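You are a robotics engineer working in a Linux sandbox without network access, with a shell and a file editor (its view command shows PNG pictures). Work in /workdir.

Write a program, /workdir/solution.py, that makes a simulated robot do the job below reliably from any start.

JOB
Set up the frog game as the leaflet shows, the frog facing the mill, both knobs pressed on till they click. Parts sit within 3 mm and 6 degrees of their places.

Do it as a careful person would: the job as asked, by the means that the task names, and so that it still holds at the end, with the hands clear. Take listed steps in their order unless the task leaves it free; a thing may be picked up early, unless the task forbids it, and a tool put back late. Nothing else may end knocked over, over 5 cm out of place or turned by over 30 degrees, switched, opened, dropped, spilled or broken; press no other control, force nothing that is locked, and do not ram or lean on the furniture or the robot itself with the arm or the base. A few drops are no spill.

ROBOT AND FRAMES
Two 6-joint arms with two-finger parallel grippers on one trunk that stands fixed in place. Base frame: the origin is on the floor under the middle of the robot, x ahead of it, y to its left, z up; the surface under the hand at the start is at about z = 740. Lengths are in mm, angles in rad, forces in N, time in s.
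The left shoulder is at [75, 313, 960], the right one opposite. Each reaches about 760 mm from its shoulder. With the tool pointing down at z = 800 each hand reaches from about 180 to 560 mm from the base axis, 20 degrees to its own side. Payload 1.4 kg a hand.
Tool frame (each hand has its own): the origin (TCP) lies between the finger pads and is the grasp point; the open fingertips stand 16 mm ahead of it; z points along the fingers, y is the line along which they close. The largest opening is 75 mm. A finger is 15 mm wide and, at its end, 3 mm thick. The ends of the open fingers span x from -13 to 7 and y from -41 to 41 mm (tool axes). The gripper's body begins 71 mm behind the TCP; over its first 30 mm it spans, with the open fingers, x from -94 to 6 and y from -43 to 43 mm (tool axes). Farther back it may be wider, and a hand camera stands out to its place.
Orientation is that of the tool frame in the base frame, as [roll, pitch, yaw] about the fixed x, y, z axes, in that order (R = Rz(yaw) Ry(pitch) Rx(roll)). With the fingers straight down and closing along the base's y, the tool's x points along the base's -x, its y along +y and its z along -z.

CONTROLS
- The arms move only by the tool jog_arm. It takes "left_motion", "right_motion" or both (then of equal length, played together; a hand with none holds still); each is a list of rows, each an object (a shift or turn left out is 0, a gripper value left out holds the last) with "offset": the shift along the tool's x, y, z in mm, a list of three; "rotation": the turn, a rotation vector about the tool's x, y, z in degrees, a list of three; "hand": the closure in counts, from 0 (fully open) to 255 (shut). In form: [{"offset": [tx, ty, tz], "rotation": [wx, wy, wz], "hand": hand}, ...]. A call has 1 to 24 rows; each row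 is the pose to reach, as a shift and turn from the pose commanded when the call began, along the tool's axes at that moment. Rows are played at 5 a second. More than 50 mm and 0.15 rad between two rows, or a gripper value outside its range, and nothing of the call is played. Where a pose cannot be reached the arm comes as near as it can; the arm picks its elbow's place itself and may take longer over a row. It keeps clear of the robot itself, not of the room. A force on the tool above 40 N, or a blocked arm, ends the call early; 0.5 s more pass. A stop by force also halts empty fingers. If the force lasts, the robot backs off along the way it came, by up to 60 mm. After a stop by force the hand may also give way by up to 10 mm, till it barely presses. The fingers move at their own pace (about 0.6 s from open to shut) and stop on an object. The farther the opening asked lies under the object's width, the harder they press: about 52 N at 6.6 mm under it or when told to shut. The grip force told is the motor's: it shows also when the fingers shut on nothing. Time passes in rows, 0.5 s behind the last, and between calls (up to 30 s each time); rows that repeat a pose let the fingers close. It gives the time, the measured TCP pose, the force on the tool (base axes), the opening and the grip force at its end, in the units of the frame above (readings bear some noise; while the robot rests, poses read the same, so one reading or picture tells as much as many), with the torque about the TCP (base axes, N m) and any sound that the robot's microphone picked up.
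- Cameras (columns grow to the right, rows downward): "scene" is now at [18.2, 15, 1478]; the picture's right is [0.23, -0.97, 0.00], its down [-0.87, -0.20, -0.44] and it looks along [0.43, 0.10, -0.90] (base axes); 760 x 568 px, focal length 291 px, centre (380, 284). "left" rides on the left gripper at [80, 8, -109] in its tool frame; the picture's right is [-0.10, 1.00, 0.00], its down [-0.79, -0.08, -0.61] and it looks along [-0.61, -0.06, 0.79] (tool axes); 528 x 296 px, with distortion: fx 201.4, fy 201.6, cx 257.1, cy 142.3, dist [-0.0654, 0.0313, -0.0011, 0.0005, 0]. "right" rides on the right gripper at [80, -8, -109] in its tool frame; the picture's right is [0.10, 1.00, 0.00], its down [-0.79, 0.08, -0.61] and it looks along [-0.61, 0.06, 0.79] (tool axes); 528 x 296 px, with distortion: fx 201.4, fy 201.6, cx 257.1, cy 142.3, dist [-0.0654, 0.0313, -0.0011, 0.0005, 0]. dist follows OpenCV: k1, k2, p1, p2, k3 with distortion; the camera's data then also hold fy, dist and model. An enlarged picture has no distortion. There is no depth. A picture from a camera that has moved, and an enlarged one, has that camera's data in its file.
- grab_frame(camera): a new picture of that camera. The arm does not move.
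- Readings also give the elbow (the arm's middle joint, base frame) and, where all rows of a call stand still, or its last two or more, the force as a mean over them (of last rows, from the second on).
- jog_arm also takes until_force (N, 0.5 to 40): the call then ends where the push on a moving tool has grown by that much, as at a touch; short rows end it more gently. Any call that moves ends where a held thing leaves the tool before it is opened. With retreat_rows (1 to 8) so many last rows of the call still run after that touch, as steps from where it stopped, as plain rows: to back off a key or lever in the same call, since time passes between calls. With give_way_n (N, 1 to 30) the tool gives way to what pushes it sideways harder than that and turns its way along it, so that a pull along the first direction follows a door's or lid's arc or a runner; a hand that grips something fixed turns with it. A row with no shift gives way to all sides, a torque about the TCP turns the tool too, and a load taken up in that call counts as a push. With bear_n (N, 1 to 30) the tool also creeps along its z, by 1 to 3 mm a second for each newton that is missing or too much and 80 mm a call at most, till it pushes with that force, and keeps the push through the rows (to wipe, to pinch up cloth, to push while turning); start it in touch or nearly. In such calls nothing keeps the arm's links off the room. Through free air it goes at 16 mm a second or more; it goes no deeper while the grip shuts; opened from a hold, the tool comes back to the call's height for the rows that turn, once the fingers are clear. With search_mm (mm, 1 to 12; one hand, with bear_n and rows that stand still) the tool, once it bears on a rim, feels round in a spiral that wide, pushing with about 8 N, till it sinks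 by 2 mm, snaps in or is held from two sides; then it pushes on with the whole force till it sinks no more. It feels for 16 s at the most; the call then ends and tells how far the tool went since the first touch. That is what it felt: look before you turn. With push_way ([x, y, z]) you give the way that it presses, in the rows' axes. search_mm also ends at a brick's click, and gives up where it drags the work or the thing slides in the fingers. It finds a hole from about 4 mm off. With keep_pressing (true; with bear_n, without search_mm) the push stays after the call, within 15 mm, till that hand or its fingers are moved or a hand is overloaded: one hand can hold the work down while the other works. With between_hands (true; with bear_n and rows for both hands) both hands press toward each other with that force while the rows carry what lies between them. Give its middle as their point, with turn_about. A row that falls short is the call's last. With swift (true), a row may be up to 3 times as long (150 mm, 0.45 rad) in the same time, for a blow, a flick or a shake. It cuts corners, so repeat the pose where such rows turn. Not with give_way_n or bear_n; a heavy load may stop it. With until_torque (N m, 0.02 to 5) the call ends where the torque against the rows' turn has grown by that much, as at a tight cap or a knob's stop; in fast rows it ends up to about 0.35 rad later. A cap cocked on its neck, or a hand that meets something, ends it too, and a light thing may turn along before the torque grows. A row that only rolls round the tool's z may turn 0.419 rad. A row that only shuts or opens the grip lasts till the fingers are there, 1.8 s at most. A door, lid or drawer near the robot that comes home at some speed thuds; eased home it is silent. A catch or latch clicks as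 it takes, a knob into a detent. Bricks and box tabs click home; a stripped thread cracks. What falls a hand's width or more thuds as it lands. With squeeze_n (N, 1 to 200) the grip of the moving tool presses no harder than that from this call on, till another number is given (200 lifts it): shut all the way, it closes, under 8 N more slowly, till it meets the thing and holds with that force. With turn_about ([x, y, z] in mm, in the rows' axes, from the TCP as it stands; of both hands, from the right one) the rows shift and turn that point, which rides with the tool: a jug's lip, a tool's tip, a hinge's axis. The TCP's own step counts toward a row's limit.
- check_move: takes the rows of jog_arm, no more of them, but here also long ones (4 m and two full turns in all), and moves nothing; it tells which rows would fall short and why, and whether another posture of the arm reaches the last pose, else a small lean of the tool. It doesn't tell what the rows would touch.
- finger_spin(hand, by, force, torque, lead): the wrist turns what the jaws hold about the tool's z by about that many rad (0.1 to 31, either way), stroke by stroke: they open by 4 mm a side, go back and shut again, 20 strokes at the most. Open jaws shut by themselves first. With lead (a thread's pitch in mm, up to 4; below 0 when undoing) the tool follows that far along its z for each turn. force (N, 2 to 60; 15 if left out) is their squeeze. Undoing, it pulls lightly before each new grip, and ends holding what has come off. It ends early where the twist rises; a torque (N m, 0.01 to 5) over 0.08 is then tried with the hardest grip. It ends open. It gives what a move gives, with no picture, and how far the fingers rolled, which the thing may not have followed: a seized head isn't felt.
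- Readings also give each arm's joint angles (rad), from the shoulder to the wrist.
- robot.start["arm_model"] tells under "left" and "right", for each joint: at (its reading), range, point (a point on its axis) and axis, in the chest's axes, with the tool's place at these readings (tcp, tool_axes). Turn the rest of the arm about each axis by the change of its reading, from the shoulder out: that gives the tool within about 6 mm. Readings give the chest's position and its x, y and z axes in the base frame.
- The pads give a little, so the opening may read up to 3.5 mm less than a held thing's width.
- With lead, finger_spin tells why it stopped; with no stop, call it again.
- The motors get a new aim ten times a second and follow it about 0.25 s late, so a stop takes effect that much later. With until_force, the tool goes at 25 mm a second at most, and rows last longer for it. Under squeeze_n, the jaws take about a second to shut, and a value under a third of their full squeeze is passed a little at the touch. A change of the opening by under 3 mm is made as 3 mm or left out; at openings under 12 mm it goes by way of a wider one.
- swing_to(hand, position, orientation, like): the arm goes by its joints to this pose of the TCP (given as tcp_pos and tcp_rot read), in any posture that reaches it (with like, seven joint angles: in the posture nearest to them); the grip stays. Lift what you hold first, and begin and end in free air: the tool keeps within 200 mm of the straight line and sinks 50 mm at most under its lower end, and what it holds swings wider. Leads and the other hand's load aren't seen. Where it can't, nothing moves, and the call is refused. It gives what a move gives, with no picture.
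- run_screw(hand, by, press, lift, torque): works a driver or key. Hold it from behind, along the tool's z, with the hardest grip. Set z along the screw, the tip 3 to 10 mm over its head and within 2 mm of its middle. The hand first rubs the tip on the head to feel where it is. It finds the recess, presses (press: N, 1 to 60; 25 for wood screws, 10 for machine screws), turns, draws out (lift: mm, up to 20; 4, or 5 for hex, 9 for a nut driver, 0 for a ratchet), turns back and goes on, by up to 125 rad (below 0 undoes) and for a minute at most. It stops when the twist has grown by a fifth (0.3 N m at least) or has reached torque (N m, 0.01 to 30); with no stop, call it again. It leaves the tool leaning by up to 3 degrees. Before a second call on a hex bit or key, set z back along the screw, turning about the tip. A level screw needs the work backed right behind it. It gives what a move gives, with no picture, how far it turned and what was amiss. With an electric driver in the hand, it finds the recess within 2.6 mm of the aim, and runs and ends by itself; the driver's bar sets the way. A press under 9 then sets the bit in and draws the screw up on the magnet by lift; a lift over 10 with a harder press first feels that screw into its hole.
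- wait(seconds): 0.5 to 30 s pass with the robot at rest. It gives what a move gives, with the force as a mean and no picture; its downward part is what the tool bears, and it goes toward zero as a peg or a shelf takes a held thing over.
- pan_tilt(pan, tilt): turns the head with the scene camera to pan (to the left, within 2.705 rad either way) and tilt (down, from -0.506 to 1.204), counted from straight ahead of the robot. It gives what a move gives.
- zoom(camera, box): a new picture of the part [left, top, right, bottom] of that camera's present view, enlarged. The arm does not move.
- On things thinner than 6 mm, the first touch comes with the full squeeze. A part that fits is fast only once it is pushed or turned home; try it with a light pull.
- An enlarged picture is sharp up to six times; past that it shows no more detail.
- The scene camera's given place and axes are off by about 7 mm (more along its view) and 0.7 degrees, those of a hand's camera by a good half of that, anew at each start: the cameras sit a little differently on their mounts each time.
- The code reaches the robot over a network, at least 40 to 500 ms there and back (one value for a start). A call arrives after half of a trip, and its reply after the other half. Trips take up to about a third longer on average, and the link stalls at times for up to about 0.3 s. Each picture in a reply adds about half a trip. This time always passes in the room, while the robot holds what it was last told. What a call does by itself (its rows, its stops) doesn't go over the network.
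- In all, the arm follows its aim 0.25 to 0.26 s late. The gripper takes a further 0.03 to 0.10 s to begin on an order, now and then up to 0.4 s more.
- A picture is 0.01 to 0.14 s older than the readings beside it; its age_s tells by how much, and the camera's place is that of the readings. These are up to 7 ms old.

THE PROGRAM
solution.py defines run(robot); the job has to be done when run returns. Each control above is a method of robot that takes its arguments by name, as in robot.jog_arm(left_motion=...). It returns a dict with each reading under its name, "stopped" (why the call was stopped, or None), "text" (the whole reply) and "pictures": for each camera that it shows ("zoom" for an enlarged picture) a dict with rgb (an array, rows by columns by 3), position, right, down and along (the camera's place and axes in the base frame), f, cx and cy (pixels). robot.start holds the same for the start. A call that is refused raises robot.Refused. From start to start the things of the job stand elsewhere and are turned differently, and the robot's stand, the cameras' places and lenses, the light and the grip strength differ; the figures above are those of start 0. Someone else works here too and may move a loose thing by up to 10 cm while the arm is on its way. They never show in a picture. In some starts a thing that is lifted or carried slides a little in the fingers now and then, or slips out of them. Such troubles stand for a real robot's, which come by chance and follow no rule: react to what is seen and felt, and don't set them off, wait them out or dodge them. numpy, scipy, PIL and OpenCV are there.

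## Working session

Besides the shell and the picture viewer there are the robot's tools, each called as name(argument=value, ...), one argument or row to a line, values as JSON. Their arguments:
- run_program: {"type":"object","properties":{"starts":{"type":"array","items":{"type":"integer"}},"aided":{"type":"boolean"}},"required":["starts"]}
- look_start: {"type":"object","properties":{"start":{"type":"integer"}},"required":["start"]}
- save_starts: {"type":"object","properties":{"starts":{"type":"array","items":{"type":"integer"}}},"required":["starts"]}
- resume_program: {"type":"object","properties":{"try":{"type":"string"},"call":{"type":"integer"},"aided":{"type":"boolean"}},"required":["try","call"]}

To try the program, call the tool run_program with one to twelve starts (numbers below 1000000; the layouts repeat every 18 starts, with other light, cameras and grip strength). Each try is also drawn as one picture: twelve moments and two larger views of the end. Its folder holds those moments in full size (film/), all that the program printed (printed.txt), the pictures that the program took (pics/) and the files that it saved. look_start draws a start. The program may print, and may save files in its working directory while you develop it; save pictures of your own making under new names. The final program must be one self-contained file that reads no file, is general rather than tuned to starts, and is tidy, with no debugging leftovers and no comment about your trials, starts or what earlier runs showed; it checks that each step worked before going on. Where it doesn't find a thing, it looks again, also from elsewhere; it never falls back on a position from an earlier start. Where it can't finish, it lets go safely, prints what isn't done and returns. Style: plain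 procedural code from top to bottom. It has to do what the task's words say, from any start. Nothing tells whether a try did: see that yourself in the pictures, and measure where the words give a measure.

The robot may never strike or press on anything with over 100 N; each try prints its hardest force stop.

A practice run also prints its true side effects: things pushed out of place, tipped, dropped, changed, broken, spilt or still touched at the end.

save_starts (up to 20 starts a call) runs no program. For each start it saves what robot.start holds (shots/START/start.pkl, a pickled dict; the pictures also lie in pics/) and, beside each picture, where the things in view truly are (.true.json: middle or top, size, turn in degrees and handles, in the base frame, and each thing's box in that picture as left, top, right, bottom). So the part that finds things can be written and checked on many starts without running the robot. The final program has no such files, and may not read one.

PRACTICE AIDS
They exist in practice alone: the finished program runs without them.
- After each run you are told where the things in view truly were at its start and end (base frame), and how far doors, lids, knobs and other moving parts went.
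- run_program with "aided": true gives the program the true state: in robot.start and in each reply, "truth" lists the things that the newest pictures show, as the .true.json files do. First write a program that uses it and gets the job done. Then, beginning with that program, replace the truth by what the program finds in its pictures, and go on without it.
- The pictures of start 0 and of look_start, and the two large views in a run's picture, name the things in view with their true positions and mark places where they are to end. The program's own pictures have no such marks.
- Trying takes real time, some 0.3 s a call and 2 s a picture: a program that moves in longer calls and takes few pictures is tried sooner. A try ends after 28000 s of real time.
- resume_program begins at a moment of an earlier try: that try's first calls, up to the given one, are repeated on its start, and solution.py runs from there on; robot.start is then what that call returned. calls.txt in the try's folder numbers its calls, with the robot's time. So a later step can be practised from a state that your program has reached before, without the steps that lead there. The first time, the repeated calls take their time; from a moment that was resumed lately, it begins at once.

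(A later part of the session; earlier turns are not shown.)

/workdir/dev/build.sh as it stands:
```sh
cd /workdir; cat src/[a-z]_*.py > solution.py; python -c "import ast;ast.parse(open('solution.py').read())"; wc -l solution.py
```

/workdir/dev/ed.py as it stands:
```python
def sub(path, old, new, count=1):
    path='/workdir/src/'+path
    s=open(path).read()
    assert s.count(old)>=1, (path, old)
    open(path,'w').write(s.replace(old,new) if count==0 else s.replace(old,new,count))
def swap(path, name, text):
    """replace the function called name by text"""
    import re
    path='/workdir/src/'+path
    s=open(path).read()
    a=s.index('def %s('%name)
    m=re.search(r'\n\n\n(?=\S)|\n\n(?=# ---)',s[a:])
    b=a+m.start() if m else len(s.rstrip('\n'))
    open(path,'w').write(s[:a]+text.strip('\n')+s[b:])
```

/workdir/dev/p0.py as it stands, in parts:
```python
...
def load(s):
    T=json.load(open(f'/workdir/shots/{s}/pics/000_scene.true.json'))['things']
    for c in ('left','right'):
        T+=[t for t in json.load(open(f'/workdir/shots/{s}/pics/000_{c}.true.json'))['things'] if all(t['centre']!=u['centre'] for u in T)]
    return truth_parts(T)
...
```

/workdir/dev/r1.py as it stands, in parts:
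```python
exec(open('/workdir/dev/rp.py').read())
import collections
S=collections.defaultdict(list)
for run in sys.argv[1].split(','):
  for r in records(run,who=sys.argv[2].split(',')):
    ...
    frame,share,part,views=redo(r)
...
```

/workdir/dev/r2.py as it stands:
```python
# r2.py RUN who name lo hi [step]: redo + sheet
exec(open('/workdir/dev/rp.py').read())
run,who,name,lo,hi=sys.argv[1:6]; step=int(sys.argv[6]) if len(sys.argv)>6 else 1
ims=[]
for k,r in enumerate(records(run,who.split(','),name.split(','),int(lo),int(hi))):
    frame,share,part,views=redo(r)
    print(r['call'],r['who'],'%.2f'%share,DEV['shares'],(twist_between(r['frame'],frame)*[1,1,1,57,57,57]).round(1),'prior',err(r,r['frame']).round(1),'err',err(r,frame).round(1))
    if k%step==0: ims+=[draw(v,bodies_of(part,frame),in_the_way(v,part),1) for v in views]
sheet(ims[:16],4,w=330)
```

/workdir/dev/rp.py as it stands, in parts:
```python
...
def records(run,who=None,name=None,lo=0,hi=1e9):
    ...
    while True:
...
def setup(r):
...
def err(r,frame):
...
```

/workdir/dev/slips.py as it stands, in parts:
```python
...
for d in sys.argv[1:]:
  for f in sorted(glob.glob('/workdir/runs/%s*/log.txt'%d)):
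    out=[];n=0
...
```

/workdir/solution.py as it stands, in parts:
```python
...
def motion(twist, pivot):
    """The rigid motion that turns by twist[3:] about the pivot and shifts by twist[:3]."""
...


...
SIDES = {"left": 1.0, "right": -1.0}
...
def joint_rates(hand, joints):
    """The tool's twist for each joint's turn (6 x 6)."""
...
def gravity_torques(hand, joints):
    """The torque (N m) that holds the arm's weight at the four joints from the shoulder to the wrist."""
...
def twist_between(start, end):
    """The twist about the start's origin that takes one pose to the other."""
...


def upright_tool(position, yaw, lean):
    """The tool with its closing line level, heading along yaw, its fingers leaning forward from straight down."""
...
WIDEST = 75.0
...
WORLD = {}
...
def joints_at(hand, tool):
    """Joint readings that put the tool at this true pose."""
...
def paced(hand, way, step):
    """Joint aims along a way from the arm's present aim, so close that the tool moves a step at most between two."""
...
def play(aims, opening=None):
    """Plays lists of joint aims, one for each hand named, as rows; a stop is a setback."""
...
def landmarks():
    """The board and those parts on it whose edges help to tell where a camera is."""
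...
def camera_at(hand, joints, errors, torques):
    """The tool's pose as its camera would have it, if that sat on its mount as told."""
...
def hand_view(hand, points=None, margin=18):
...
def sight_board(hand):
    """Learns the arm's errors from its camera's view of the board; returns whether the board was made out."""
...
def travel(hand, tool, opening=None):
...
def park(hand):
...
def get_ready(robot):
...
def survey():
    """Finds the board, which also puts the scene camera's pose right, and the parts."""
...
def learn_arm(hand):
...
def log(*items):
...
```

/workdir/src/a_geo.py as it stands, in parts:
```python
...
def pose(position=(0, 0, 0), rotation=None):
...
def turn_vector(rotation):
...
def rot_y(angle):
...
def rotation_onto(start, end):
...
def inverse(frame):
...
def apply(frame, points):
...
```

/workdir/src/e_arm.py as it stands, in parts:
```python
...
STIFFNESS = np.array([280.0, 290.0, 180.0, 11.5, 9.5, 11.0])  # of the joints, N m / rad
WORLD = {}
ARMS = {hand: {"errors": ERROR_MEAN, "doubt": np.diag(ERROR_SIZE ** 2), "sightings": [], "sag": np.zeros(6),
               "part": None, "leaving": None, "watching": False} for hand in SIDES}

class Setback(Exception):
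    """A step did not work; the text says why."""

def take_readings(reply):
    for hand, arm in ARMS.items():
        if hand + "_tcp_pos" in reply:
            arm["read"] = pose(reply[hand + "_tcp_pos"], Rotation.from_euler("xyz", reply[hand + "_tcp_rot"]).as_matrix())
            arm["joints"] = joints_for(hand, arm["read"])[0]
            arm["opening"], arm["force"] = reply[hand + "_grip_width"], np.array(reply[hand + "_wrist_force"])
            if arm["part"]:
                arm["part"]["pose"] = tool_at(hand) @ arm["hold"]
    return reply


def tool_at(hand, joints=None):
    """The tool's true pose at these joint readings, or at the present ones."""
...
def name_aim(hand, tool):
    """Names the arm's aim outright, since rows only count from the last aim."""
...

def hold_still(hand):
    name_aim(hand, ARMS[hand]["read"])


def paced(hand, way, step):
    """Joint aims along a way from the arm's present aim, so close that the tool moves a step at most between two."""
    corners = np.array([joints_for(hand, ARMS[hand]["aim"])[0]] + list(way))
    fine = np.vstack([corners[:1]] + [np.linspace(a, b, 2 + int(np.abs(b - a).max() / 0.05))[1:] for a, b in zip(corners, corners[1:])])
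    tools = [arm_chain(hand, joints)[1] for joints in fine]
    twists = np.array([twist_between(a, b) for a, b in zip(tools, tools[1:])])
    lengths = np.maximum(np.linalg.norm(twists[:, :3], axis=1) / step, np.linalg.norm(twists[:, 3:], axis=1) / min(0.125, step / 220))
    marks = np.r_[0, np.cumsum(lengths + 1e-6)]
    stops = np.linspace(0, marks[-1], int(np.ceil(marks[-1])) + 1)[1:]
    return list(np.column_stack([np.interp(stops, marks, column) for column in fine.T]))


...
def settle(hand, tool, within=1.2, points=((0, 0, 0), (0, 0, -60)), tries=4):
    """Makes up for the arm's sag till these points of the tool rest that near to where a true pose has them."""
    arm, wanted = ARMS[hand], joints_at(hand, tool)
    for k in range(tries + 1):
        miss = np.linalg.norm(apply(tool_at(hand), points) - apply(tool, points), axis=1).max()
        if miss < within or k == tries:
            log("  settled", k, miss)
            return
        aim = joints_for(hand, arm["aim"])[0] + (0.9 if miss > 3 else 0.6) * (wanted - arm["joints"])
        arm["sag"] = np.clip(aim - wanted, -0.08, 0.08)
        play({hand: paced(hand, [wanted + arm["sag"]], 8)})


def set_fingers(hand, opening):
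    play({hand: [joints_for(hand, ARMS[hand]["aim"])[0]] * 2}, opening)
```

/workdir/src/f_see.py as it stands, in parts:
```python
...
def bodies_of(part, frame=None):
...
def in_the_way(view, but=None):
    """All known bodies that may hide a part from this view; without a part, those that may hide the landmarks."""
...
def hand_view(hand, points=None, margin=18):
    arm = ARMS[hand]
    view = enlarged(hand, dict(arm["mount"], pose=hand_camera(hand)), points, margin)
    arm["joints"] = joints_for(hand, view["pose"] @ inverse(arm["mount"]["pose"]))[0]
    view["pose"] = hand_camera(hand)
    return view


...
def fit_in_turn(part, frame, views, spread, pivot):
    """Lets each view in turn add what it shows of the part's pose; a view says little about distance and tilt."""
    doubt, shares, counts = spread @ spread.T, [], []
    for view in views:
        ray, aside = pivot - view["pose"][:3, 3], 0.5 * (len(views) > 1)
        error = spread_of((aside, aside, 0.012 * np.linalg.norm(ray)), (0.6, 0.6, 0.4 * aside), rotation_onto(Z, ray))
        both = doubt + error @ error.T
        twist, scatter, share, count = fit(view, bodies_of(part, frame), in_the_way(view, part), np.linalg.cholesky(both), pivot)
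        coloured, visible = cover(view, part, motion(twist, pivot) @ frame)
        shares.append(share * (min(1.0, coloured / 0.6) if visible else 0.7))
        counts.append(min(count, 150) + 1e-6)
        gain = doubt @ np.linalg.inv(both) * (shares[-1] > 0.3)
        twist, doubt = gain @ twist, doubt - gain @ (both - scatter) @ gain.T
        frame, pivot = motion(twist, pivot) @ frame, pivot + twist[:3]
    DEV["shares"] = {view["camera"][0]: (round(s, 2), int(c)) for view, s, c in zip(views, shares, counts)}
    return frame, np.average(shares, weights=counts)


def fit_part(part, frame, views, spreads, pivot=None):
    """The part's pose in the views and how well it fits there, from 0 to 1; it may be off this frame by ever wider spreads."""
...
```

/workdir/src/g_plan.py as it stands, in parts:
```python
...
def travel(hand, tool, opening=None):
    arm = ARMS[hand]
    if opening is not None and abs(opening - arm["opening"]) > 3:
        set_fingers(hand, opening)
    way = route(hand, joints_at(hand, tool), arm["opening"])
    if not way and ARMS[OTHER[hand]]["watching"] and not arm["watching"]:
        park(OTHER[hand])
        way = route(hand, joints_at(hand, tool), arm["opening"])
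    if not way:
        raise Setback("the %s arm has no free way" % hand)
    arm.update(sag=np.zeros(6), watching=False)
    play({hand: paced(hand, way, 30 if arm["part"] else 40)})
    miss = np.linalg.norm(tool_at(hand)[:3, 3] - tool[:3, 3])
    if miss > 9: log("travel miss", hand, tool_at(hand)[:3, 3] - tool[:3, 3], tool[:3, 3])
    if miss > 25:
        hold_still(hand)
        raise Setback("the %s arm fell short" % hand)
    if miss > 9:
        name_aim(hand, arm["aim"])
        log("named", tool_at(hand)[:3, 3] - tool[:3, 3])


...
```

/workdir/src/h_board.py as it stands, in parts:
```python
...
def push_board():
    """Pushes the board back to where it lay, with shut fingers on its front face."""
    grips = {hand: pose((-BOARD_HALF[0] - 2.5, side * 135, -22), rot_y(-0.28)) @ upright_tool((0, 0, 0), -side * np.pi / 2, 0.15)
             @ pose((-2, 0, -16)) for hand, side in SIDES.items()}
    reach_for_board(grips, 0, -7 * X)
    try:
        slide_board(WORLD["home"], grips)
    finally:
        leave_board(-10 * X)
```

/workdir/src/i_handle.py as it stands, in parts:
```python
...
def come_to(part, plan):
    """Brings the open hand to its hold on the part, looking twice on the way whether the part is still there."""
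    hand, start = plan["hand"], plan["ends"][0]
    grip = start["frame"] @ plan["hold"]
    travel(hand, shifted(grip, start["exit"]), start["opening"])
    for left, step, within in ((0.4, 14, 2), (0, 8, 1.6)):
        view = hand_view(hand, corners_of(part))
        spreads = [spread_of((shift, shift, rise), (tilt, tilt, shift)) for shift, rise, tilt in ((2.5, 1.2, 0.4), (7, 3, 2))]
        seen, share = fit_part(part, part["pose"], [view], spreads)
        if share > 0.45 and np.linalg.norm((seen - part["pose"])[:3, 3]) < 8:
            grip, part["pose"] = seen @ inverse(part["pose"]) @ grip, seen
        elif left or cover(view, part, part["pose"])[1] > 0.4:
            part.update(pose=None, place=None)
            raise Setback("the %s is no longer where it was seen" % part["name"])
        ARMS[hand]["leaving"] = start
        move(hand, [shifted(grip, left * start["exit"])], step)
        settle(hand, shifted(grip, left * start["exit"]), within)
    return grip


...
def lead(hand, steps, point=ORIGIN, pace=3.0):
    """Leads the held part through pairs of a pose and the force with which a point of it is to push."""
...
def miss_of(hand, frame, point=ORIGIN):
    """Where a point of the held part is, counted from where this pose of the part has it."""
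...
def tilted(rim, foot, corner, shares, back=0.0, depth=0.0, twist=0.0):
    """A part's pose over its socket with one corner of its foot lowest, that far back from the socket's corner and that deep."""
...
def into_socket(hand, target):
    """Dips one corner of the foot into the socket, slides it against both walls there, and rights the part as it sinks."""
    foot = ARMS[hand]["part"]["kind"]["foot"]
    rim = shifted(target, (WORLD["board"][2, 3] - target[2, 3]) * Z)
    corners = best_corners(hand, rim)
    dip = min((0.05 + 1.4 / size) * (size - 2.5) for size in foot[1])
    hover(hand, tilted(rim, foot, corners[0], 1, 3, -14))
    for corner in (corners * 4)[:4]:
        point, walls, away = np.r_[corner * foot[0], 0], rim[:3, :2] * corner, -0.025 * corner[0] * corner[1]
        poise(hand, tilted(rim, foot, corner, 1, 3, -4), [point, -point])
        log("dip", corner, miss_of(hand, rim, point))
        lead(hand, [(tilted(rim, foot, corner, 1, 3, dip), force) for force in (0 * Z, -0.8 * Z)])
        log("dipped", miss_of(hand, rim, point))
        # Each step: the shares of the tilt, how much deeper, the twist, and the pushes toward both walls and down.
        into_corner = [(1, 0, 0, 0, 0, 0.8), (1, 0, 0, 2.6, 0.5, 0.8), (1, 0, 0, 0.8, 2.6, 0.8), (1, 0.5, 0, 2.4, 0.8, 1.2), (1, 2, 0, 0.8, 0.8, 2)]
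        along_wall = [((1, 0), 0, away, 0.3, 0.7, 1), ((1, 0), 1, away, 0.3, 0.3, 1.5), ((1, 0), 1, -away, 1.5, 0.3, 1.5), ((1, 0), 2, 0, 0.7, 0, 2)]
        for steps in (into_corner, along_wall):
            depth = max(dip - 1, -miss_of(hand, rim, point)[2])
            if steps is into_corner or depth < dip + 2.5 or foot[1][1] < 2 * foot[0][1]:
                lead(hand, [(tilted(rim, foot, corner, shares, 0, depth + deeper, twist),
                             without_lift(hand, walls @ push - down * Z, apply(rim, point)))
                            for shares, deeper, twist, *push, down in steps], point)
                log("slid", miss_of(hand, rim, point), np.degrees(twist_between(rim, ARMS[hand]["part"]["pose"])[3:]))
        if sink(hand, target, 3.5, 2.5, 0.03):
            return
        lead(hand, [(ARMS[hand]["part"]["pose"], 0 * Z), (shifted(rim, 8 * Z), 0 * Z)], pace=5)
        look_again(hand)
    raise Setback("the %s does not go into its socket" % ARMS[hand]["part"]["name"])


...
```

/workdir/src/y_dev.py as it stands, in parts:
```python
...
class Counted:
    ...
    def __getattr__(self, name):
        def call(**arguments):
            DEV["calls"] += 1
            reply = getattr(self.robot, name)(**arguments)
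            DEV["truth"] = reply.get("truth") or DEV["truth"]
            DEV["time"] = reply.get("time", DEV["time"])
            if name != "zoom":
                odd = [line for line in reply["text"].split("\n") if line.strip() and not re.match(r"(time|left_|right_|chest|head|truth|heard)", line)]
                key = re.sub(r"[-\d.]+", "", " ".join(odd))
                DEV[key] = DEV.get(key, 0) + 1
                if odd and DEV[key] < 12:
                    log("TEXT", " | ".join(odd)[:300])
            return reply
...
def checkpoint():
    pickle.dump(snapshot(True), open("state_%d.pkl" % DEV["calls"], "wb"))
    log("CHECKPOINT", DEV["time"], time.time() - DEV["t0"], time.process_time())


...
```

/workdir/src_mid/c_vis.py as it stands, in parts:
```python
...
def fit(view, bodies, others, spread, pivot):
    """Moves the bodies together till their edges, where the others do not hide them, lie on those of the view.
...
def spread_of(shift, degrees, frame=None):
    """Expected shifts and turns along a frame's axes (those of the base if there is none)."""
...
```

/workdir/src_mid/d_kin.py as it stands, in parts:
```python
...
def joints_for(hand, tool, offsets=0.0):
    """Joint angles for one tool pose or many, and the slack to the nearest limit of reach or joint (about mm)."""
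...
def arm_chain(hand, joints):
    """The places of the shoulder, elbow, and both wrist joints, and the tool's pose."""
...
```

View /workdir/dev/m.png

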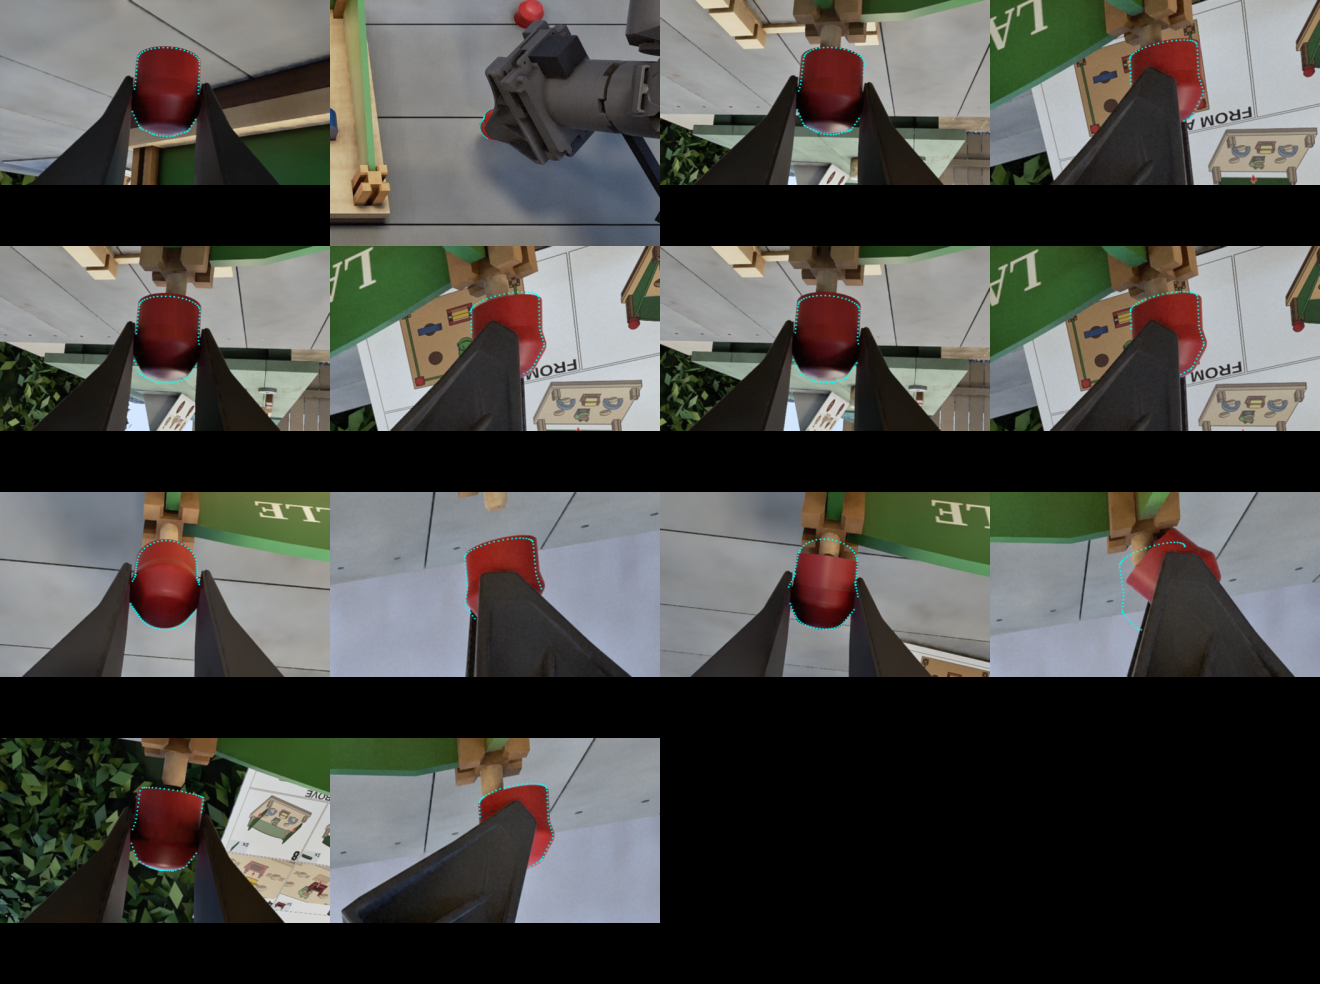

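```bash
cd /workdir; cat > /tmp/e5.py <<'EOF'
exec(open('/workdir/dev/ed.py').read())
sub('f_see.py','''        error = spread_of((aside, aside, 0.012 * np.linalg.norm(ray)), (0.6, 0.6, 0.4 * aside), rotation_onto(Z, ray))''','''        error = spread_of((aside, aside, vague * np.linalg.norm(ray)), (50 * vague, 50 * vague, 0.4 * aside), rotation_onto(Z, ray))''')
sub('f_see.py','''    doubt, shares, counts = spread @ spread.T, [], []
''','''    doubt, shares, counts = spread @ spread.T, [], []
    vague = 0.005 + 0.5 / part["kind"]["hull"]["radius"]
''')
EOF
python /tmp/e5.py
cat > dev/r3.py <<'EOF'
exec(open('/workdir/dev/rp.py').read())
for run,lo,hi in (('016_start12',896,1036),('016_start16',690,792)):
  hold=None
  for r in records(run,['measure_hold'],['knob'],lo,hi):
    part,views=setup(r)
    hand=[h for h in ARMS if ARMS[h]['part'] is part][0]
    tool=tool_at(hand)
    if views[1]['camera']=='scene': hold=ARMS[hand]['hold']
    frame,share=fit_part(part,tool@hold,views,r['spreads'],r['pivot'])
    hold=inverse(tool)@frame
    per=[]
    for v in views:
        tw=fit(v,bodies_of(part,frame),in_the_way(v,part),spread_of(2,1),apply(frame,[0,0,14]))[0]
        per.append(rotation_onto(Z,frame[:3,3]-v['pose'][:3,3]).T@tw[:3])
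    print(r['call'],'%.2f'%share,'err',err(r,frame).round(1),'tilt',(57*frame[:2,2]).round(1),'resid',*[p.round(1) for p in per])
EOF
python dev/r3.py | sed 's/  */ /g'
```

```text
908 0.85 err [-1.2 -0.4 0.9] tilt [0.7 0.9] resid [ 0.4 0.5 -1.7] [0.3 0.2 0.1]
916 0.81 err [ 0.2 -1.2 1.9] tilt [ 0. -0.6] resid [ 0.3 0.6 -1.9] [ 0.5 -0. -5.3]
924 0.83 err [-1.8 0.2 2.5] tilt [-0.9 -1.4] resid [0.1 0.4 0.7] [ 0.3 -0.1 -7.1]
927 0.79 err [-2.2 -0.7 1.9] tilt [-2.1 -1.1] resid [ 0.3 1.3 -0.1] [-0.2 0.7 -4.1]
931 0.79 err [-0.4 -1.5 1.5] tilt [ 0.1 -0.9] resid [ 0.3 0.6 -1.4] [ 0.7 0.2 -5.1]
936 0.84 err [-1.7 -1. 1.7] tilt [-0.6 0.9] resid [ 0.6 0.3 -1. ] [ 0.6 -0.1 -4.3]
939 0.81 err [-2.3 -0.1 1.6] tilt [-3.1 -1. ] resid [ 0.4 1.3 -0.8] [-0.2 0.4 -4.7]
943 0.85 err [-0.4 -0.7 1.9] tilt [-1.8 -0.3] resid [ 0.2 0.7 -1.2] [ 0.8 0. -4. ]
947 0.85 err [-1.6 -0.4 1.9] tilt [-0.2 -0.5] resid [ 0.4 0.5 -0.8] [ 0.4 -0. -4.3]
950 0.80 err [-2.4 -0.3 0.8] tilt [-2.2 -2.6] resid [-0. 1.5 -1.5] [-0.3 0.7 0.6]
954 0.77 err [-0.1 -0.8 1.7] tilt [-1. -1.1] resid [ 0.1 1.1 -1.3] [ 0.7 0.3 -0.8]
962 0.80 err [-1.3 -0.2 1.7] tilt [-0.2 -1.2] resid [ 0.3 0.9 -0. ] [ 0.2 0.2 -5.2]
967 0.81 err [-1. -0.2 1.6] tilt [-2.3 0.3] resid [ 0.2 1. -1.5] [ 0.1 0.2 -2.2]
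971 0.81 err [-0.1 -1.2 1.2] tilt [-0.3 -0.3] resid [ 0.4 0.8 -1.8] [ 0.6 0.4 -2.7]
974 0.79 err [ 0.2 -1.5 0.6] tilt [-0.7 -1.4] resid [-0. 1.6 -0.7] [-0.2 1.1 1.1]
978 0.79 err [-0.5 -1.1 1.7] tilt [0.6 0.5] resid [ 0.3 0.5 -2.6] [ 0.8 0.2 -1. ]
985 0.80 err [-1.4 -0.1 1.6] tilt [-2.2 0.5] resid [-0.1 0.7 -1.7] [ 0.5 -0.2 -5. ]
988 0.81 err [-2.3 0.1 2.2] tilt [-0.6 0.4] resid [ 0.1 0.6 -1.6] [ 0.4 -0.1 -3.4]
1013 0.91 err [-0.3 -0.3 -0.2] tilt [-1.5 0.6] resid [ 0.1 0.1 -3.2] [ 0.1 -0.3 -2.8]
1020 0.83 err [-0.3 -1.2 0.8] tilt [0.8 0.2] resid [ 0.6 0. -2. ] [ 0.8 -0.5 -10.2]
1029 0.84 err [-0.7 -1.5 1.3] tilt [0.5 0.3] resid [ 0.8 -0. -1.8] [ 0.9 -0.3 -11.2]
1035 0.87 err [-0.7 -1.5 1. ] tilt [0.3 0.4] resid [ 1.2 0. -1.5] [ 1.2 0. -9.3]
696 0.70 err [-0.1 -0.8 0.5] tilt [ 2.7 -0.6] resid [ 0.3 -0. -0.6] [0. 0. 0.]
704 0.77 err [-0.6 0.3 1.9] tilt [-0.2 -2.7] resid [ 0.6 0.2 -2.9] [ 1.2 0. -4.2]
711 0.80 err [-3.9 0.8 1.5] tilt [-0.9 -1.7] resid [ 0.7 1. -1.8] [ 0. 0.1 -2.4]
714 0.79 err [-2.6 0.8 0.5] tilt [-1.5 -1.6] resid [ 0.3 1.8 -2.9] [-0.3 0.9 1.5]
718 0.80 err [-0.4 -0.2 1.3] tilt [-0.4 -1. ] resid [ 0.7 0.6 -2.8] [ 1.1 0. -4.4]
726 0.79 err [-2.6 0.9 1.2] tilt [ 0.2 -0.4] resid [ 0.7 0.3 -2. ] [ 0.5 -0.3 -2.2]
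729 0.83 err [-1.4 0.7 1.7] tilt [0.2 0.6] resid [ 0.8 0.4 -2.2] [ 0.8 0.1 -4.4]
757 0.86 err [ 0.4 -0.6 -0.2] tilt [-1.2 0.7] resid [ 0.2 -0.5 -2.7] [ 0.7 0.2 -2.6]
763 0.85 err [-0.5 0.2 0.8] tilt [0.4 0.1] resid [ 0.5 -0. -1.9] [ 0.7 -0.4 -9.3]
770 0.86 err [-0.5 -0.8 1.1] tilt [0.2 0.3] resid [ 0.8 0.1 -1.6] [ 0.8 -0.3 -10.7]
775 0.83 err [-0.5 -0.8 0.6] tilt [ 5.6 -0. ] resid [ 0.7 -0. -0.9] [ 0.8 -0.4 -10.2]
783 0.83 err [ 0.1 -1. 1.1] tilt [12.3 0.4] resid [ 1. 0.2 -0.9] [ 0.6 -0.6 -11.4]
791 0.82 err [-0.9 0.2 0.4] tilt [ 1.1 -0.6] resid [ 1.3 -0.2 -0.9] [ 0.7 0.1 -5.7]
```

```bash
cd /workdir; sh dev/build.sh; cp solution.py dev/keep_solution.py; cat >> solution.py <<'EOF'


def main(robot):
    get_ready(robot)
    survey()
    data = []
    for hand in ("right", "left"):
        side = SIDES[hand]
        learn_arm(hand)
        arm = ARMS[hand]
        for offset, yaw, lean in (((-120, 95, 100), 0.4, 0.9), ((-140, 100, 110), -0.5, 0.2))[:2 if hand == "right" else 1]:
            tool = upright_tool(WORLD["board"][:3, 3] + np.multiply(offset, (1, side, 1)), side * yaw, lean)
            travel(hand, tool, WIDEST)
            sight_board(hand)
            base = joints_at(hand, tool)
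            steps = [(j, s * (0.03 if j < 3 else 0.08)) for j in range(6) for s in (1, -1)]
            moves = [[base + np.eye(6)[j] * s, base] for j, s in steps]
            moves += [[base + np.eye(6)[0] * k * 0.002] for k in (1, 2, 3, 4, 5, 6, 5, 4, 3, 2, 1, 0)]
            for way in moves:
                play({hand: paced(hand, way, 10) + [way[-1]]})
                view = hand_view(hand)
                expected = camera_at(hand, arm["joints"], arm["errors"], gravity_torques(hand, arm["joints"]))
                twist, scatter, share, _ = fit(view, landmarks(), in_the_way(view), spread_of(2, 0.5), expected[:3, 3])
                seen = inverse(motion(twist, expected[:3, 3])) @ expected
                miss = twist_between(expected, seen)
                log("BL", hand, (way[0] - base) * 1000, "lag", (way[-1] - arm["joints"]) * 1000, "dq", np.linalg.solve(joint_rates(hand, arm["joints"]), miss) * 1000, miss[:3], share)
                data.append((hand, way, arm["joints"], miss, scatter))
        park(hand)
    pickle.dump(data, open("bl.pkl", "wb"))
EOF
```

```text
2232 solution.py
```

run_program(
  starts=[16],
)

```text
start 16: the program ran to its end; ended at 183 s after 202 calls; force stops 0; side effects: none; picture: runs/017_start16/film.png
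truly, at the start (base frame, mm): tall post middle [636.0, 432.0, 794.0], turned -94.0 degrees; short post middle [360.0, 370.0, 769.0], turned -112.0 degrees; tall post middle [537.0, 401.0, 794.0], turned -77.0 degrees; short post middle [503.0, 462.0, 769.0], turned -108.0 degrees; back panel middle [540.0, 310.0, 792.0], turned 0.0 degrees; side panel middle [540.0, 260.0, 784.0], turned 0.0 degrees; side panel middle [540.0, 210.0, 784.0], turned 0.0 degrees; cast frog middle [630.0, -250.0, 773.0], turned -68.0 degrees; mill frame middle [508.0, -248.0, 763.0], turned -112.0 degrees; paddle wheel middle [417.0, -262.0, 753.0], turned -75.0 degrees; bridge middle [763.0, -292.0, 767.0], turned -90.0 degrees; bridge middle [544.0, -360.0, 767.0], turned -73.0 degrees; post knob middle [364.0, -369.0, 754.0], turned -96.0 degrees; post knob middle [546.0, -441.0, 754.0], turned -109.0 degrees
truly, at the end (base frame, mm): tall post middle [636.0, 432.0, 794.0], turned -94.0 degrees; short post middle [360.0, 370.0, 769.0], turned -112.0 degrees; tall post middle [537.0, 401.0, 794.0], turned -77.0 degrees; short post middle [503.0, 462.0, 769.0], turned -108.0 degrees; back panel middle [540.0, 310.0, 792.0], turned 0.0 degrees; side panel middle [540.0, 260.0, 784.0], turned 0.0 degrees; side panel middle [540.0, 210.0, 784.0], turned 0.0 degrees; cast frog middle [630.0, -250.0, 773.0], turned -68.0 degrees; mill frame middle [508.0, -248.0, 763.0], turned -112.0 degrees; paddle wheel middle [417.0, -262.0, 753.0], turned -75.0 degrees; bridge middle [763.0, -292.0, 767.0], turned -90.0 degrees; bridge middle [544.0, -360.0, 767.0], turned -73.0 degrees; post knob middle [364.0, -369.0, 754.0], turned -96.0 degrees; post knob middle [546.0, -441.0, 754.0],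 turned -109.0 degrees
```

```bash
cd /workdir; cp dev/keep_solution.py solution.py; python - <<'EOF'
import pickle,numpy as np
exec(open('/workdir/dev/lib.py').read())
D=pickle.load(open('runs/017_start16/bl.pkl','rb'))
for g in range(3):
    d=D[g*24:g*24+24]; base=d[0][1][-1]
    print('group',g)
    for k in range(0,12,2):
        a,b=d[k],d[k+1]
        J=joint_rates(a[0],a[2])
        print(' joint',k//2,'read diff',((a[2]-b[2])*1000).round(1),'true-read diff',(np.linalg.solve(J,a[3]-b[3])*1000).round(1),(a[3]-b[3])[:3].round(1))
    print(' aim ',np.array([(x[1][-1]-base)[0]*1000 for x in d[12:]]).round(1))
    print(' read',np.array([(x[2]-base)[0]*1000 for x in d[12:]]).round(1))
    print(' dq  ',np.array([np.linalg.solve(joint_rates(x[0],x[2]),x[3])[0]*1000 for x in d[12:]]).round(1))
EOF
```

```text
group 0
 joint 0 read diff [-0.4  1.1  4.  -5.1  3.3 -4.8] true-read diff [ 6.2 -0.6  1.8 -0.6 -0.3  0.9] [-1.5  2.  -0.2]
 joint 1 read diff [-1.7  9.3 -2.   2.2  1.7  0.2] true-read diff [-0.4  2.  -1.3  1.7 -0.8  0.4] [ 0.1 -0.3 -0.5]
 joint 2 read diff [-0.4 -2.5  1.8 -2.  -0.   0. ] true-read diff [ 0.6 -0.5 -0.   0.1 -0.4 -0.1] [-0.1  0.2  0.2]
 joint 3 read diff [-0.2 -0.6 -1.1  6.4 -1.4 -0.2] true-read diff [ 0.5  0.4 -0.3 -0.2 -0.7  0.4] [ 0.   0.2 -0. ]
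 joint 4 read diff [ 0.4  0.2 -5.1  5.3  7.7 -1.3] true-read diff [-0.7  0.1 -1.2  0.6  1.1 -0.5] [0.3 0.  0.2]
 joint 5 read diff [-1.7 -0.9 -4.3  5.  -1.1 16. ] true-read diff [ 1.2  0.6  1.  -1.2 -0.2  1.5] [-0.3  0.4 -0.4]
 aim  [ 2.  4.  6.  8. 10. 12. 10.  8.  6.  4.  2.  0.]
 read [ 0.2  2.1  3.3  7.   7.2  8.5  8.3  6.6  5.1  1.2 -0.5 -0.3]
 dq   [-1.3 -3.1 -3.  -3.3 -3.  -3.2 -2.7 -1.   0.3  2.4  2.5  2.3]
group 1
 joint 0 read diff [ 2.  -0.6 -0.3  1.  -0.  -0.7] true-read diff [ 4.8  1.   0.1 -0.3  0.7 -0.7] [-1.   1.7 -0.4]
 joint 1 read diff [-0.5  7.9 -2.5  1.3  1.6  0.4] true-read diff [ 0.4  1.8  0.1 -0.2 -0.9 -0.5] [-0.1 -0.1 -0.7]
 joint 2 read diff [ 0.2 -0.3 11.  -4.5 -0.6 -0.1] true-read diff [-0.5 -0.4  0.7  0.3  0.7 -0.6] [-0.2 -0.2 -0. ]
 joint 3 read diff [ 0.5 -1.7 -1.   9.1 -0.3 -0.4] true-read diff [-0.5  0.5 -0.9  0.3  0.2  0.4] [ 0.2 -0.   0. ]
 joint 4 read diff [-0.2  0.1  3.2 -3.6  9.9 -0.7] true-read diff [ 0.2 -0.   0.5 -0.1  1.2  0.9] [-0.3  0.2 -0.1]
 joint 5 read diff [ 0.5  0.5 -7.1  3.2 -0.9 10.5] true-read diff [-0.7  0.1 -1.1  0.2 -0.   0.7] [ 0.4 -0.1  0.2]
 aim  [ 2.  4.  6.  8. 10. 12. 10.  8.  6.  4.  2.  0.]
 read [ 1.1  3.8  4.5  7.5  8.6 11.1 10.4 10.4  7.7  5.5  3.4 -0.2]
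 dq   [-1.7 -3.6 -3.6 -3.6 -3.5 -3.5 -2.6 -2.6 -0.4  1.7  1.2  1.4]
group 2
 joint 0 read diff [-0.2  0.   2.1 -4.3 -0.3 -1.2] true-read diff [ 4.1 -0.  -0.2  0.7  0.1 -0.8] [0.8 1.6 0. ]
 joint 1 read diff [ 0.5  9.7 -6.1  4.5 -1.7 -0.4] true-read diff [-1.4  1.6 -0.1  0.9  0.7 -1.2] [-0.5 -0.3 -0.6]
 joint 2 read diff [ 2.5 -1.5  1.5 -2.3 -0.5  1.6] true-read diff [-2.2 -0.8  0.3  0.9  0.1 -1. ] [-0.6 -0.7  0.2]
 joint 3 read diff [-0.4 -0.1  1.4  7.9 -0.1 -0.3] true-read diff [ 0.3 -0.  -0.1 -0.1  0.5  0.4] [0.1 0.2 0.1]
 joint 4 read diff [ 1.5  1.3  3.4 -1.6 12.  -2.2] true-read diff [-1.1 -1.7  1.9 -0.6  0.1  0.9] [-0.5 -0.1  0.2]
 joint 5 read diff [-1.7  0.  -1.5  1.9 -0.  12.1] true-read diff [ 1.7  0.   0.2 -0.7  0.1  1.8] [ 0.4  0.7 -0. ]
 aim  [ 2.  4.  6.  8. 10. 12. 10.  8.  6.  4.  2.  0.]
 read [-0.4  1.2  3.8  7.5  9.3 11.   9.3  9.3  6.4  3.9  1.1  0.4]
 dq   [-0.1 -1.8 -2.1 -0.9 -1.2 -1.3  0.5  0.3  3.8  3.8  4.2  3.2]
```

```bash
cd /workdir; cat > /tmp/e6.py <<'EOF'
exec(open('/workdir/dev/ed.py').read())
sub('e_arm.py','''WORLD = {}
''','''PLAY = 0.0025  # the first joint's link trails its motor by this much, either way
WORLD = {}
''')
sub('e_arm.py','''"sag": np.zeros(6),
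''','''"sag": np.zeros(6), "pan": 0.0, "lead": 0.0,
''')
sub('e_arm.py','''def take_readings(reply):''','''def note_joints(hand, read):
    """Notes the joints' angles at a pose as the motors tell it, allowing for the first joint's play."""
    arm = ARMS[hand]
    arm["read"], arm["joints"] = read, joints_for(hand, read)[0]
    arm["pan"] = arm["joints"][0] = np.clip(arm["pan"], arm["joints"][0] - PLAY, arm["joints"][0] + PLAY)


def take_readings(reply):''')
sub('e_arm.py','''            arm["read"] = pose(reply[hand + "_tcp_pos"], Rotation.from_euler("xyz", reply[hand + "_tcp_rot"]).as_matrix())
            arm["joints"] = joints_for(hand, arm["read"])[0]
''','''            note_joints(hand, pose(reply[hand + "_tcp_pos"], Rotation.from_euler("xyz", reply[hand + "_tcp_rot"]).as_matrix()))
''')
swap('e_arm.py','name_aim','''
def hold_still(hand):
    """Names the arm's aim outright, since rows only count from the last aim."""
    arm = ARMS[hand]
    arm.update({"aim": arm["joints"], "motor aim": arm["read"], "lead": joints_for(hand, arm["read"])[0][0] - arm["pan"]})
    try:
        take_readings(WORLD["robot"].swing_to(hand=hand, position=arm["read"][:3, 3].tolist(),
                                              orientation=Rotation.from_matrix(arm["read"][:3, :3]).as_euler("xyz").tolist()))
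    except WORLD["robot"].Refused as refusal:
        log("REFUSED", refusal)
        pass
''')
sub('e_arm.py','''def hold_still(hand):
    name_aim(hand, ARMS[hand]["read"])


''','')
sub('e_arm.py','[joints_for(hand, ARMS[hand]["aim"])[0]] + list(way)','[ARMS[hand]["aim"]] + list(way)')
sub('e_arm.py','aim = joints_for(hand, arm["aim"])[0] + (','aim = arm["aim"] + (')
sub('e_arm.py','[joints_for(hand, ARMS[hand]["aim"])[0]] * 2','[ARMS[hand]["aim"]] * 2')
swap('e_arm.py','play','''
def rows_for(hand, aims, opening):
    """The rows of one call for these joint aims; the first joint's motor leads by the play."""
    arm, rows = ARMS[hand], []
    from_start = inverse(arm["motor aim"])
    for aim in aims:
        arm["lead"] = np.clip(arm["lead"] + 6 * (aim[0] - arm["aim"][0]), -PLAY, PLAY)
        arm["aim"], arm["motor aim"] = aim, arm_chain(hand, aim + arm["lead"] * np.eye(6)[0])[1]
        arm["pan"] = np.clip(arm["pan"], aim[0] - 3 * PLAY, aim[0] + 3 * PLAY)
        step = from_start @ arm["motor aim"]
        rows.append({"offset": step[:3, 3].tolist(), "rotation": np.degrees(turn_vector(step)).tolist()})
        if opening is not None:
            rows[-1]["hand"] = int(np.clip((WIDEST - opening) / 0.294, 0, 255))
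    return rows


def play(aims, opening=None):
    """Plays lists of joint aims, one for each hand named, as rows; a stop is a setback."""
    count = max(len(rows) for rows in aims.values())
    for first in range(0, count, 24):
        motions = {hand + "_motion": rows_for(hand, (rows + rows[-1:] * count)[first:min(count, first + 24)], opening)
                   for hand, rows in aims.items()}
        reply = take_readings(WORLD["robot"].jog_arm(**motions))
        WORLD["heard"] = WORLD.get("heard", "") + str(reply.get("heard") or "")
        if reply.get("heard"): log("HEARD", reply["heard"])
        for hand in aims:
            if reply["stopped"] or hand + " hand out of reach" in reply["text"]:
                hold_still(hand)
        if reply["stopped"]:
            raise Setback("the arm stopped: %s" % reply["stopped"])
        if "out of reach" in reply["text"] and first + 24 < count:
            raise Setback("the arm fell short")
''')
sub('g_plan.py','''    if miss > 9:
        name_aim(hand, arm["aim"])
        log("named", tool_at(hand)[:3, 3] - tool[:3, 3])
''','')
sub('f_see.py','''    arm["joints"] = joints_for(hand, view["pose"] @ inverse(arm["mount"]["pose"]))[0]
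''','''    note_joints(hand, view["pose"] @ inverse(arm["mount"]["pose"]))
''')
sub('h_board.py','rot_y(-0.28)','rot_y(-0.22)')
sub('y_dev.py','''(time|left_|right_|chest|head|truth|heard)''','''(time|left_|right_|chest|head|truth|heard|taken|\\w+ joints allow)''')
EOF
python /tmp/e6.py; grep -n '"aim"\]' src/*.py | cut -c1-140; sh dev/build.sh; sh dev/lg.sh 016_start12 "confirm|settled|sight|follow|CHECK|corners|TEXT| hold \[" 150 | awk '($1>=150 && $1<217)' | sed 's/fit measure_hold//' | head -60
```

```text
src/e_arm.py:72:    corners = np.array([ARMS[hand]["aim"]] + list(way))
src/e_arm.py:87:        arm["lead"] = np.clip(arm["lead"] + 6 * (aim[0] - arm["aim"][0]), -PLAY, PLAY)
src/e_arm.py:88:        arm["aim"], arm["motor aim"] = aim, arm_chain(hand, aim + arm["lead"] * np.eye(6)[0])[1]
src/e_arm.py:137:        aim = arm["aim"] + (0.9 if miss > 3 else 0.6) * (wanted - arm["joints"])
src/e_arm.py:143:    play({hand: [ARMS[hand]["aim"]] * 2}, opening)
2245 solution.py
151 grasp 59.40 60
154  mill 0.84 0 ((s 0.83 150) (r 0.85 150)) [-1.3 0.4 0.9 -0.2 -0.3 -0.1] [1.2 -2 0.9]
155 watch left 33 0.59 [23.9 193.7 104.5] [4.6 -6.6 -6.]
161  mill 0.87 0 ((r 0.88 150) (l 0.86 150)) [0.8 -0.6 -6.1 0.2 -1.9 0.2] [-1 0 0.6]
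166  mill 0.85 0 ((r 0.86 150) (l 0.85 150)) [0.3 -0.2 -0.8 0 -0.1 -0.] [-1.1 0.2 0.5]
166 dip [1 1] [-2.1 -3.6 2.4]
167 dipped [-4.2 -4.3 -3.8]
168 slid [-0.8 -1.9 -5.8] [-4.8 4.8 0.3]
169 slid [-0.5 -3.1 -3.1] [-1.1 4.4 0.5]
170 sink [-0.7 -3.3 7.2] [-0.9 0.2 0.7] [-1 2 12.2]
171 sink [-1.1 -2.8 6.4] [-1 0 0.7] [-1.8 0.1 16.6]
174  mill 0.94 0 ((r 0.94 150) (l 0.94 150)) [0.4 0.1 0.4 -0.2 0.1 0.1] [-0.6 -0.2 0.2]
174 rests [0.5 -2.5 8.2] [-1.2 -0.1 0.7]
178  mill 0.85 0 ((r 0.86 150) (l 0.83 150)) [-0.3 -0.2 -0.2 -0.1 0 -0.] [-0.8 -0.7 0.4]
183  mill 0.83 0 ((r 0.86 150) (l 0.81 150)) [0.2 0.1 -0.2 0 0.2 -0.] [-0.8 0.1 -0.]
183 dip [1 -1] [-2.9 2.9 4.1]
184 dipped [-3.4 2.2 -0.3]
185 slid [5.6 -5.5 -0.9] [2.9 3.1 0.1]
186 slid [3 1.1 -1.1] [0.1 4 -0.2]
187 sink [2.4 0.6 8.] [0.1 -0.4 0.3] [1.3 1.4 4.9]
188 sink [2.3 0.6 7.6] [0.1 -0.6 0.4] [1.1 2.3 8.6]
189 sink [3 -0.2 6.8] [0 -0.8 -0.2] [-1.7 -1.2 9.2]
192  mill 0.95 0 ((r 0.94 150) (l 0.96 150)) [0.5 0.1 -0.2 0 -0.2 -0.] [-1.1 0.2 -0.3]
192 rests [3.2 0.4 8.7] [0.1 -0.8 -0.1]
196  mill 0.85 0 ((r 0.86 150) (l 0.84 150)) [-0.2 -0.2 0.3 0 -0.1 0.] [-0.4 -0.7 -0.1]
202  mill 0.83 0 ((l 0.81 150) (r 0.85 150)) [-0.1 0 0.3 0 -0.1 0.] [-0.9 -1 -0.2]
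202 dip [-1 -1] [4.3 3 4.7]
203 dipped [2.6 1.7 -3.8]
204 slid [-1.1 -0.7 -7.3] [4.2 -4.7 -0.]
205 sink [-0.3 -1.1 1.1] [-0.1 -0.3 -0.4] [-0.8 -1.7 -0.5]
206 sink [-0.2 -1.1 -0.6] [-0.1 -0.3 -0.4] [-0.7 -0.3 1.6]
209  mill 0.95 0 ((r 0.95 150) (l 0.96 150)) [0.1 0.2 0.2 0 0.2 0.] [-0.6 -1.5 -0.7]
209 rests [0.4 -0.5 0.3] [-0.4 0 -0.4]
```

```bash
cd /workdir; cat > /tmp/e7.py <<'EOF'
exec(open('/workdir/dev/ed.py').read())
sub('i_handle.py','''        lead(hand, [(tilted(rim, foot, corner, 1, 3, dip), force) for force in (0 * Z, -0.8 * Z)])
        log("dipped", miss_of(hand, rim, point))
''','''        for deeper in (0, 1.5, 3):
            if miss_of(hand, rim, point)[2] > 1.2 - dip:
                lead(hand, [(tilted(rim, foot, corner, 1, 3, dip + deeper), -0.8 * Z)])
                log("dipped", miss_of(hand, rim, point))
''')
EOF
python /tmp/e7.py; sh dev/build.sh
cat > dev/st.sh <<'EOF'
# st.sh RUN : one line per step
grep -E "STEP|SETBACK|DONE|HEARD|PLAN|miss|REFUSED|lost|END|Error" /workdir/runs/$1/log.txt | sed 's/  */ /g; s/the arm stopped: stopped in//; s/; the commanded.*//' | awk '/PLAN/{sub(/\[.*/,""); $1="";$2=""} /STEP/{sub(/ at \[.*\]/,""); $2=""} {printf "%s; ", $0} /DONE|SETBACK/{print ""}' | sed 's/  */ /g'
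EOF
cat > dev/sum.py <<'EOF'
# sum.py RUNNO : per start, calls per step and the setbacks
import sys,glob,re
for d in sorted(glob.glob('/workdir/runs/%s_start*'%sys.argv[1]),key=lambda d:int(d.split('start')[1])):
    out=[];cur=None
    for l in open(d+'/log.txt'):
        w=l.split()
        if len(w)<2 or not w[0].isdigit():
            if 'Error' in l: out.append('!!'+l.strip()[:80])
            continue
        if w[1]=='STEP': cur=[''.join(x[0] for x in w[2:4] if x.isalpha() and x!='at').upper() if w[3] in('post','panel') else w[2][:2],int(w[0]),'']
        elif w[1]=='PLAN' and 'False' in w and cur: cur[2]+='~'
        elif w[1]=='DONE' and w[-2]=='False' and cur and '~' not in cur[2]: cur[2]+='?'
        elif w[1]=='lost': out.append('[lost %s@%s]'%(w[2],w[0]))
        elif w[1]=='SETBACK':
            t=' '.join(w[2:]); t='DROP' if 'held thing left' in t else 'moved' if 'no longer' in t else re.sub(r'the |; the comm.*','',t)[:48]
            if cur: cur[2]+='[%s@%s]'%(t,w[0])
            else: out.append('[%s@%s]'%(t,w[0]))
        elif w[1]=='CHECKPOINT' and cur: out.append('%s%d%s'%(cur[0],int(w[0])-cur[1],cur[2])); cur=None
        elif w[1]=='END': out.append('END '+' '.join(w[2:]))
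    print(d.split('start')[1]+':',*out)
EOF
```

```text
2247 solution.py
```

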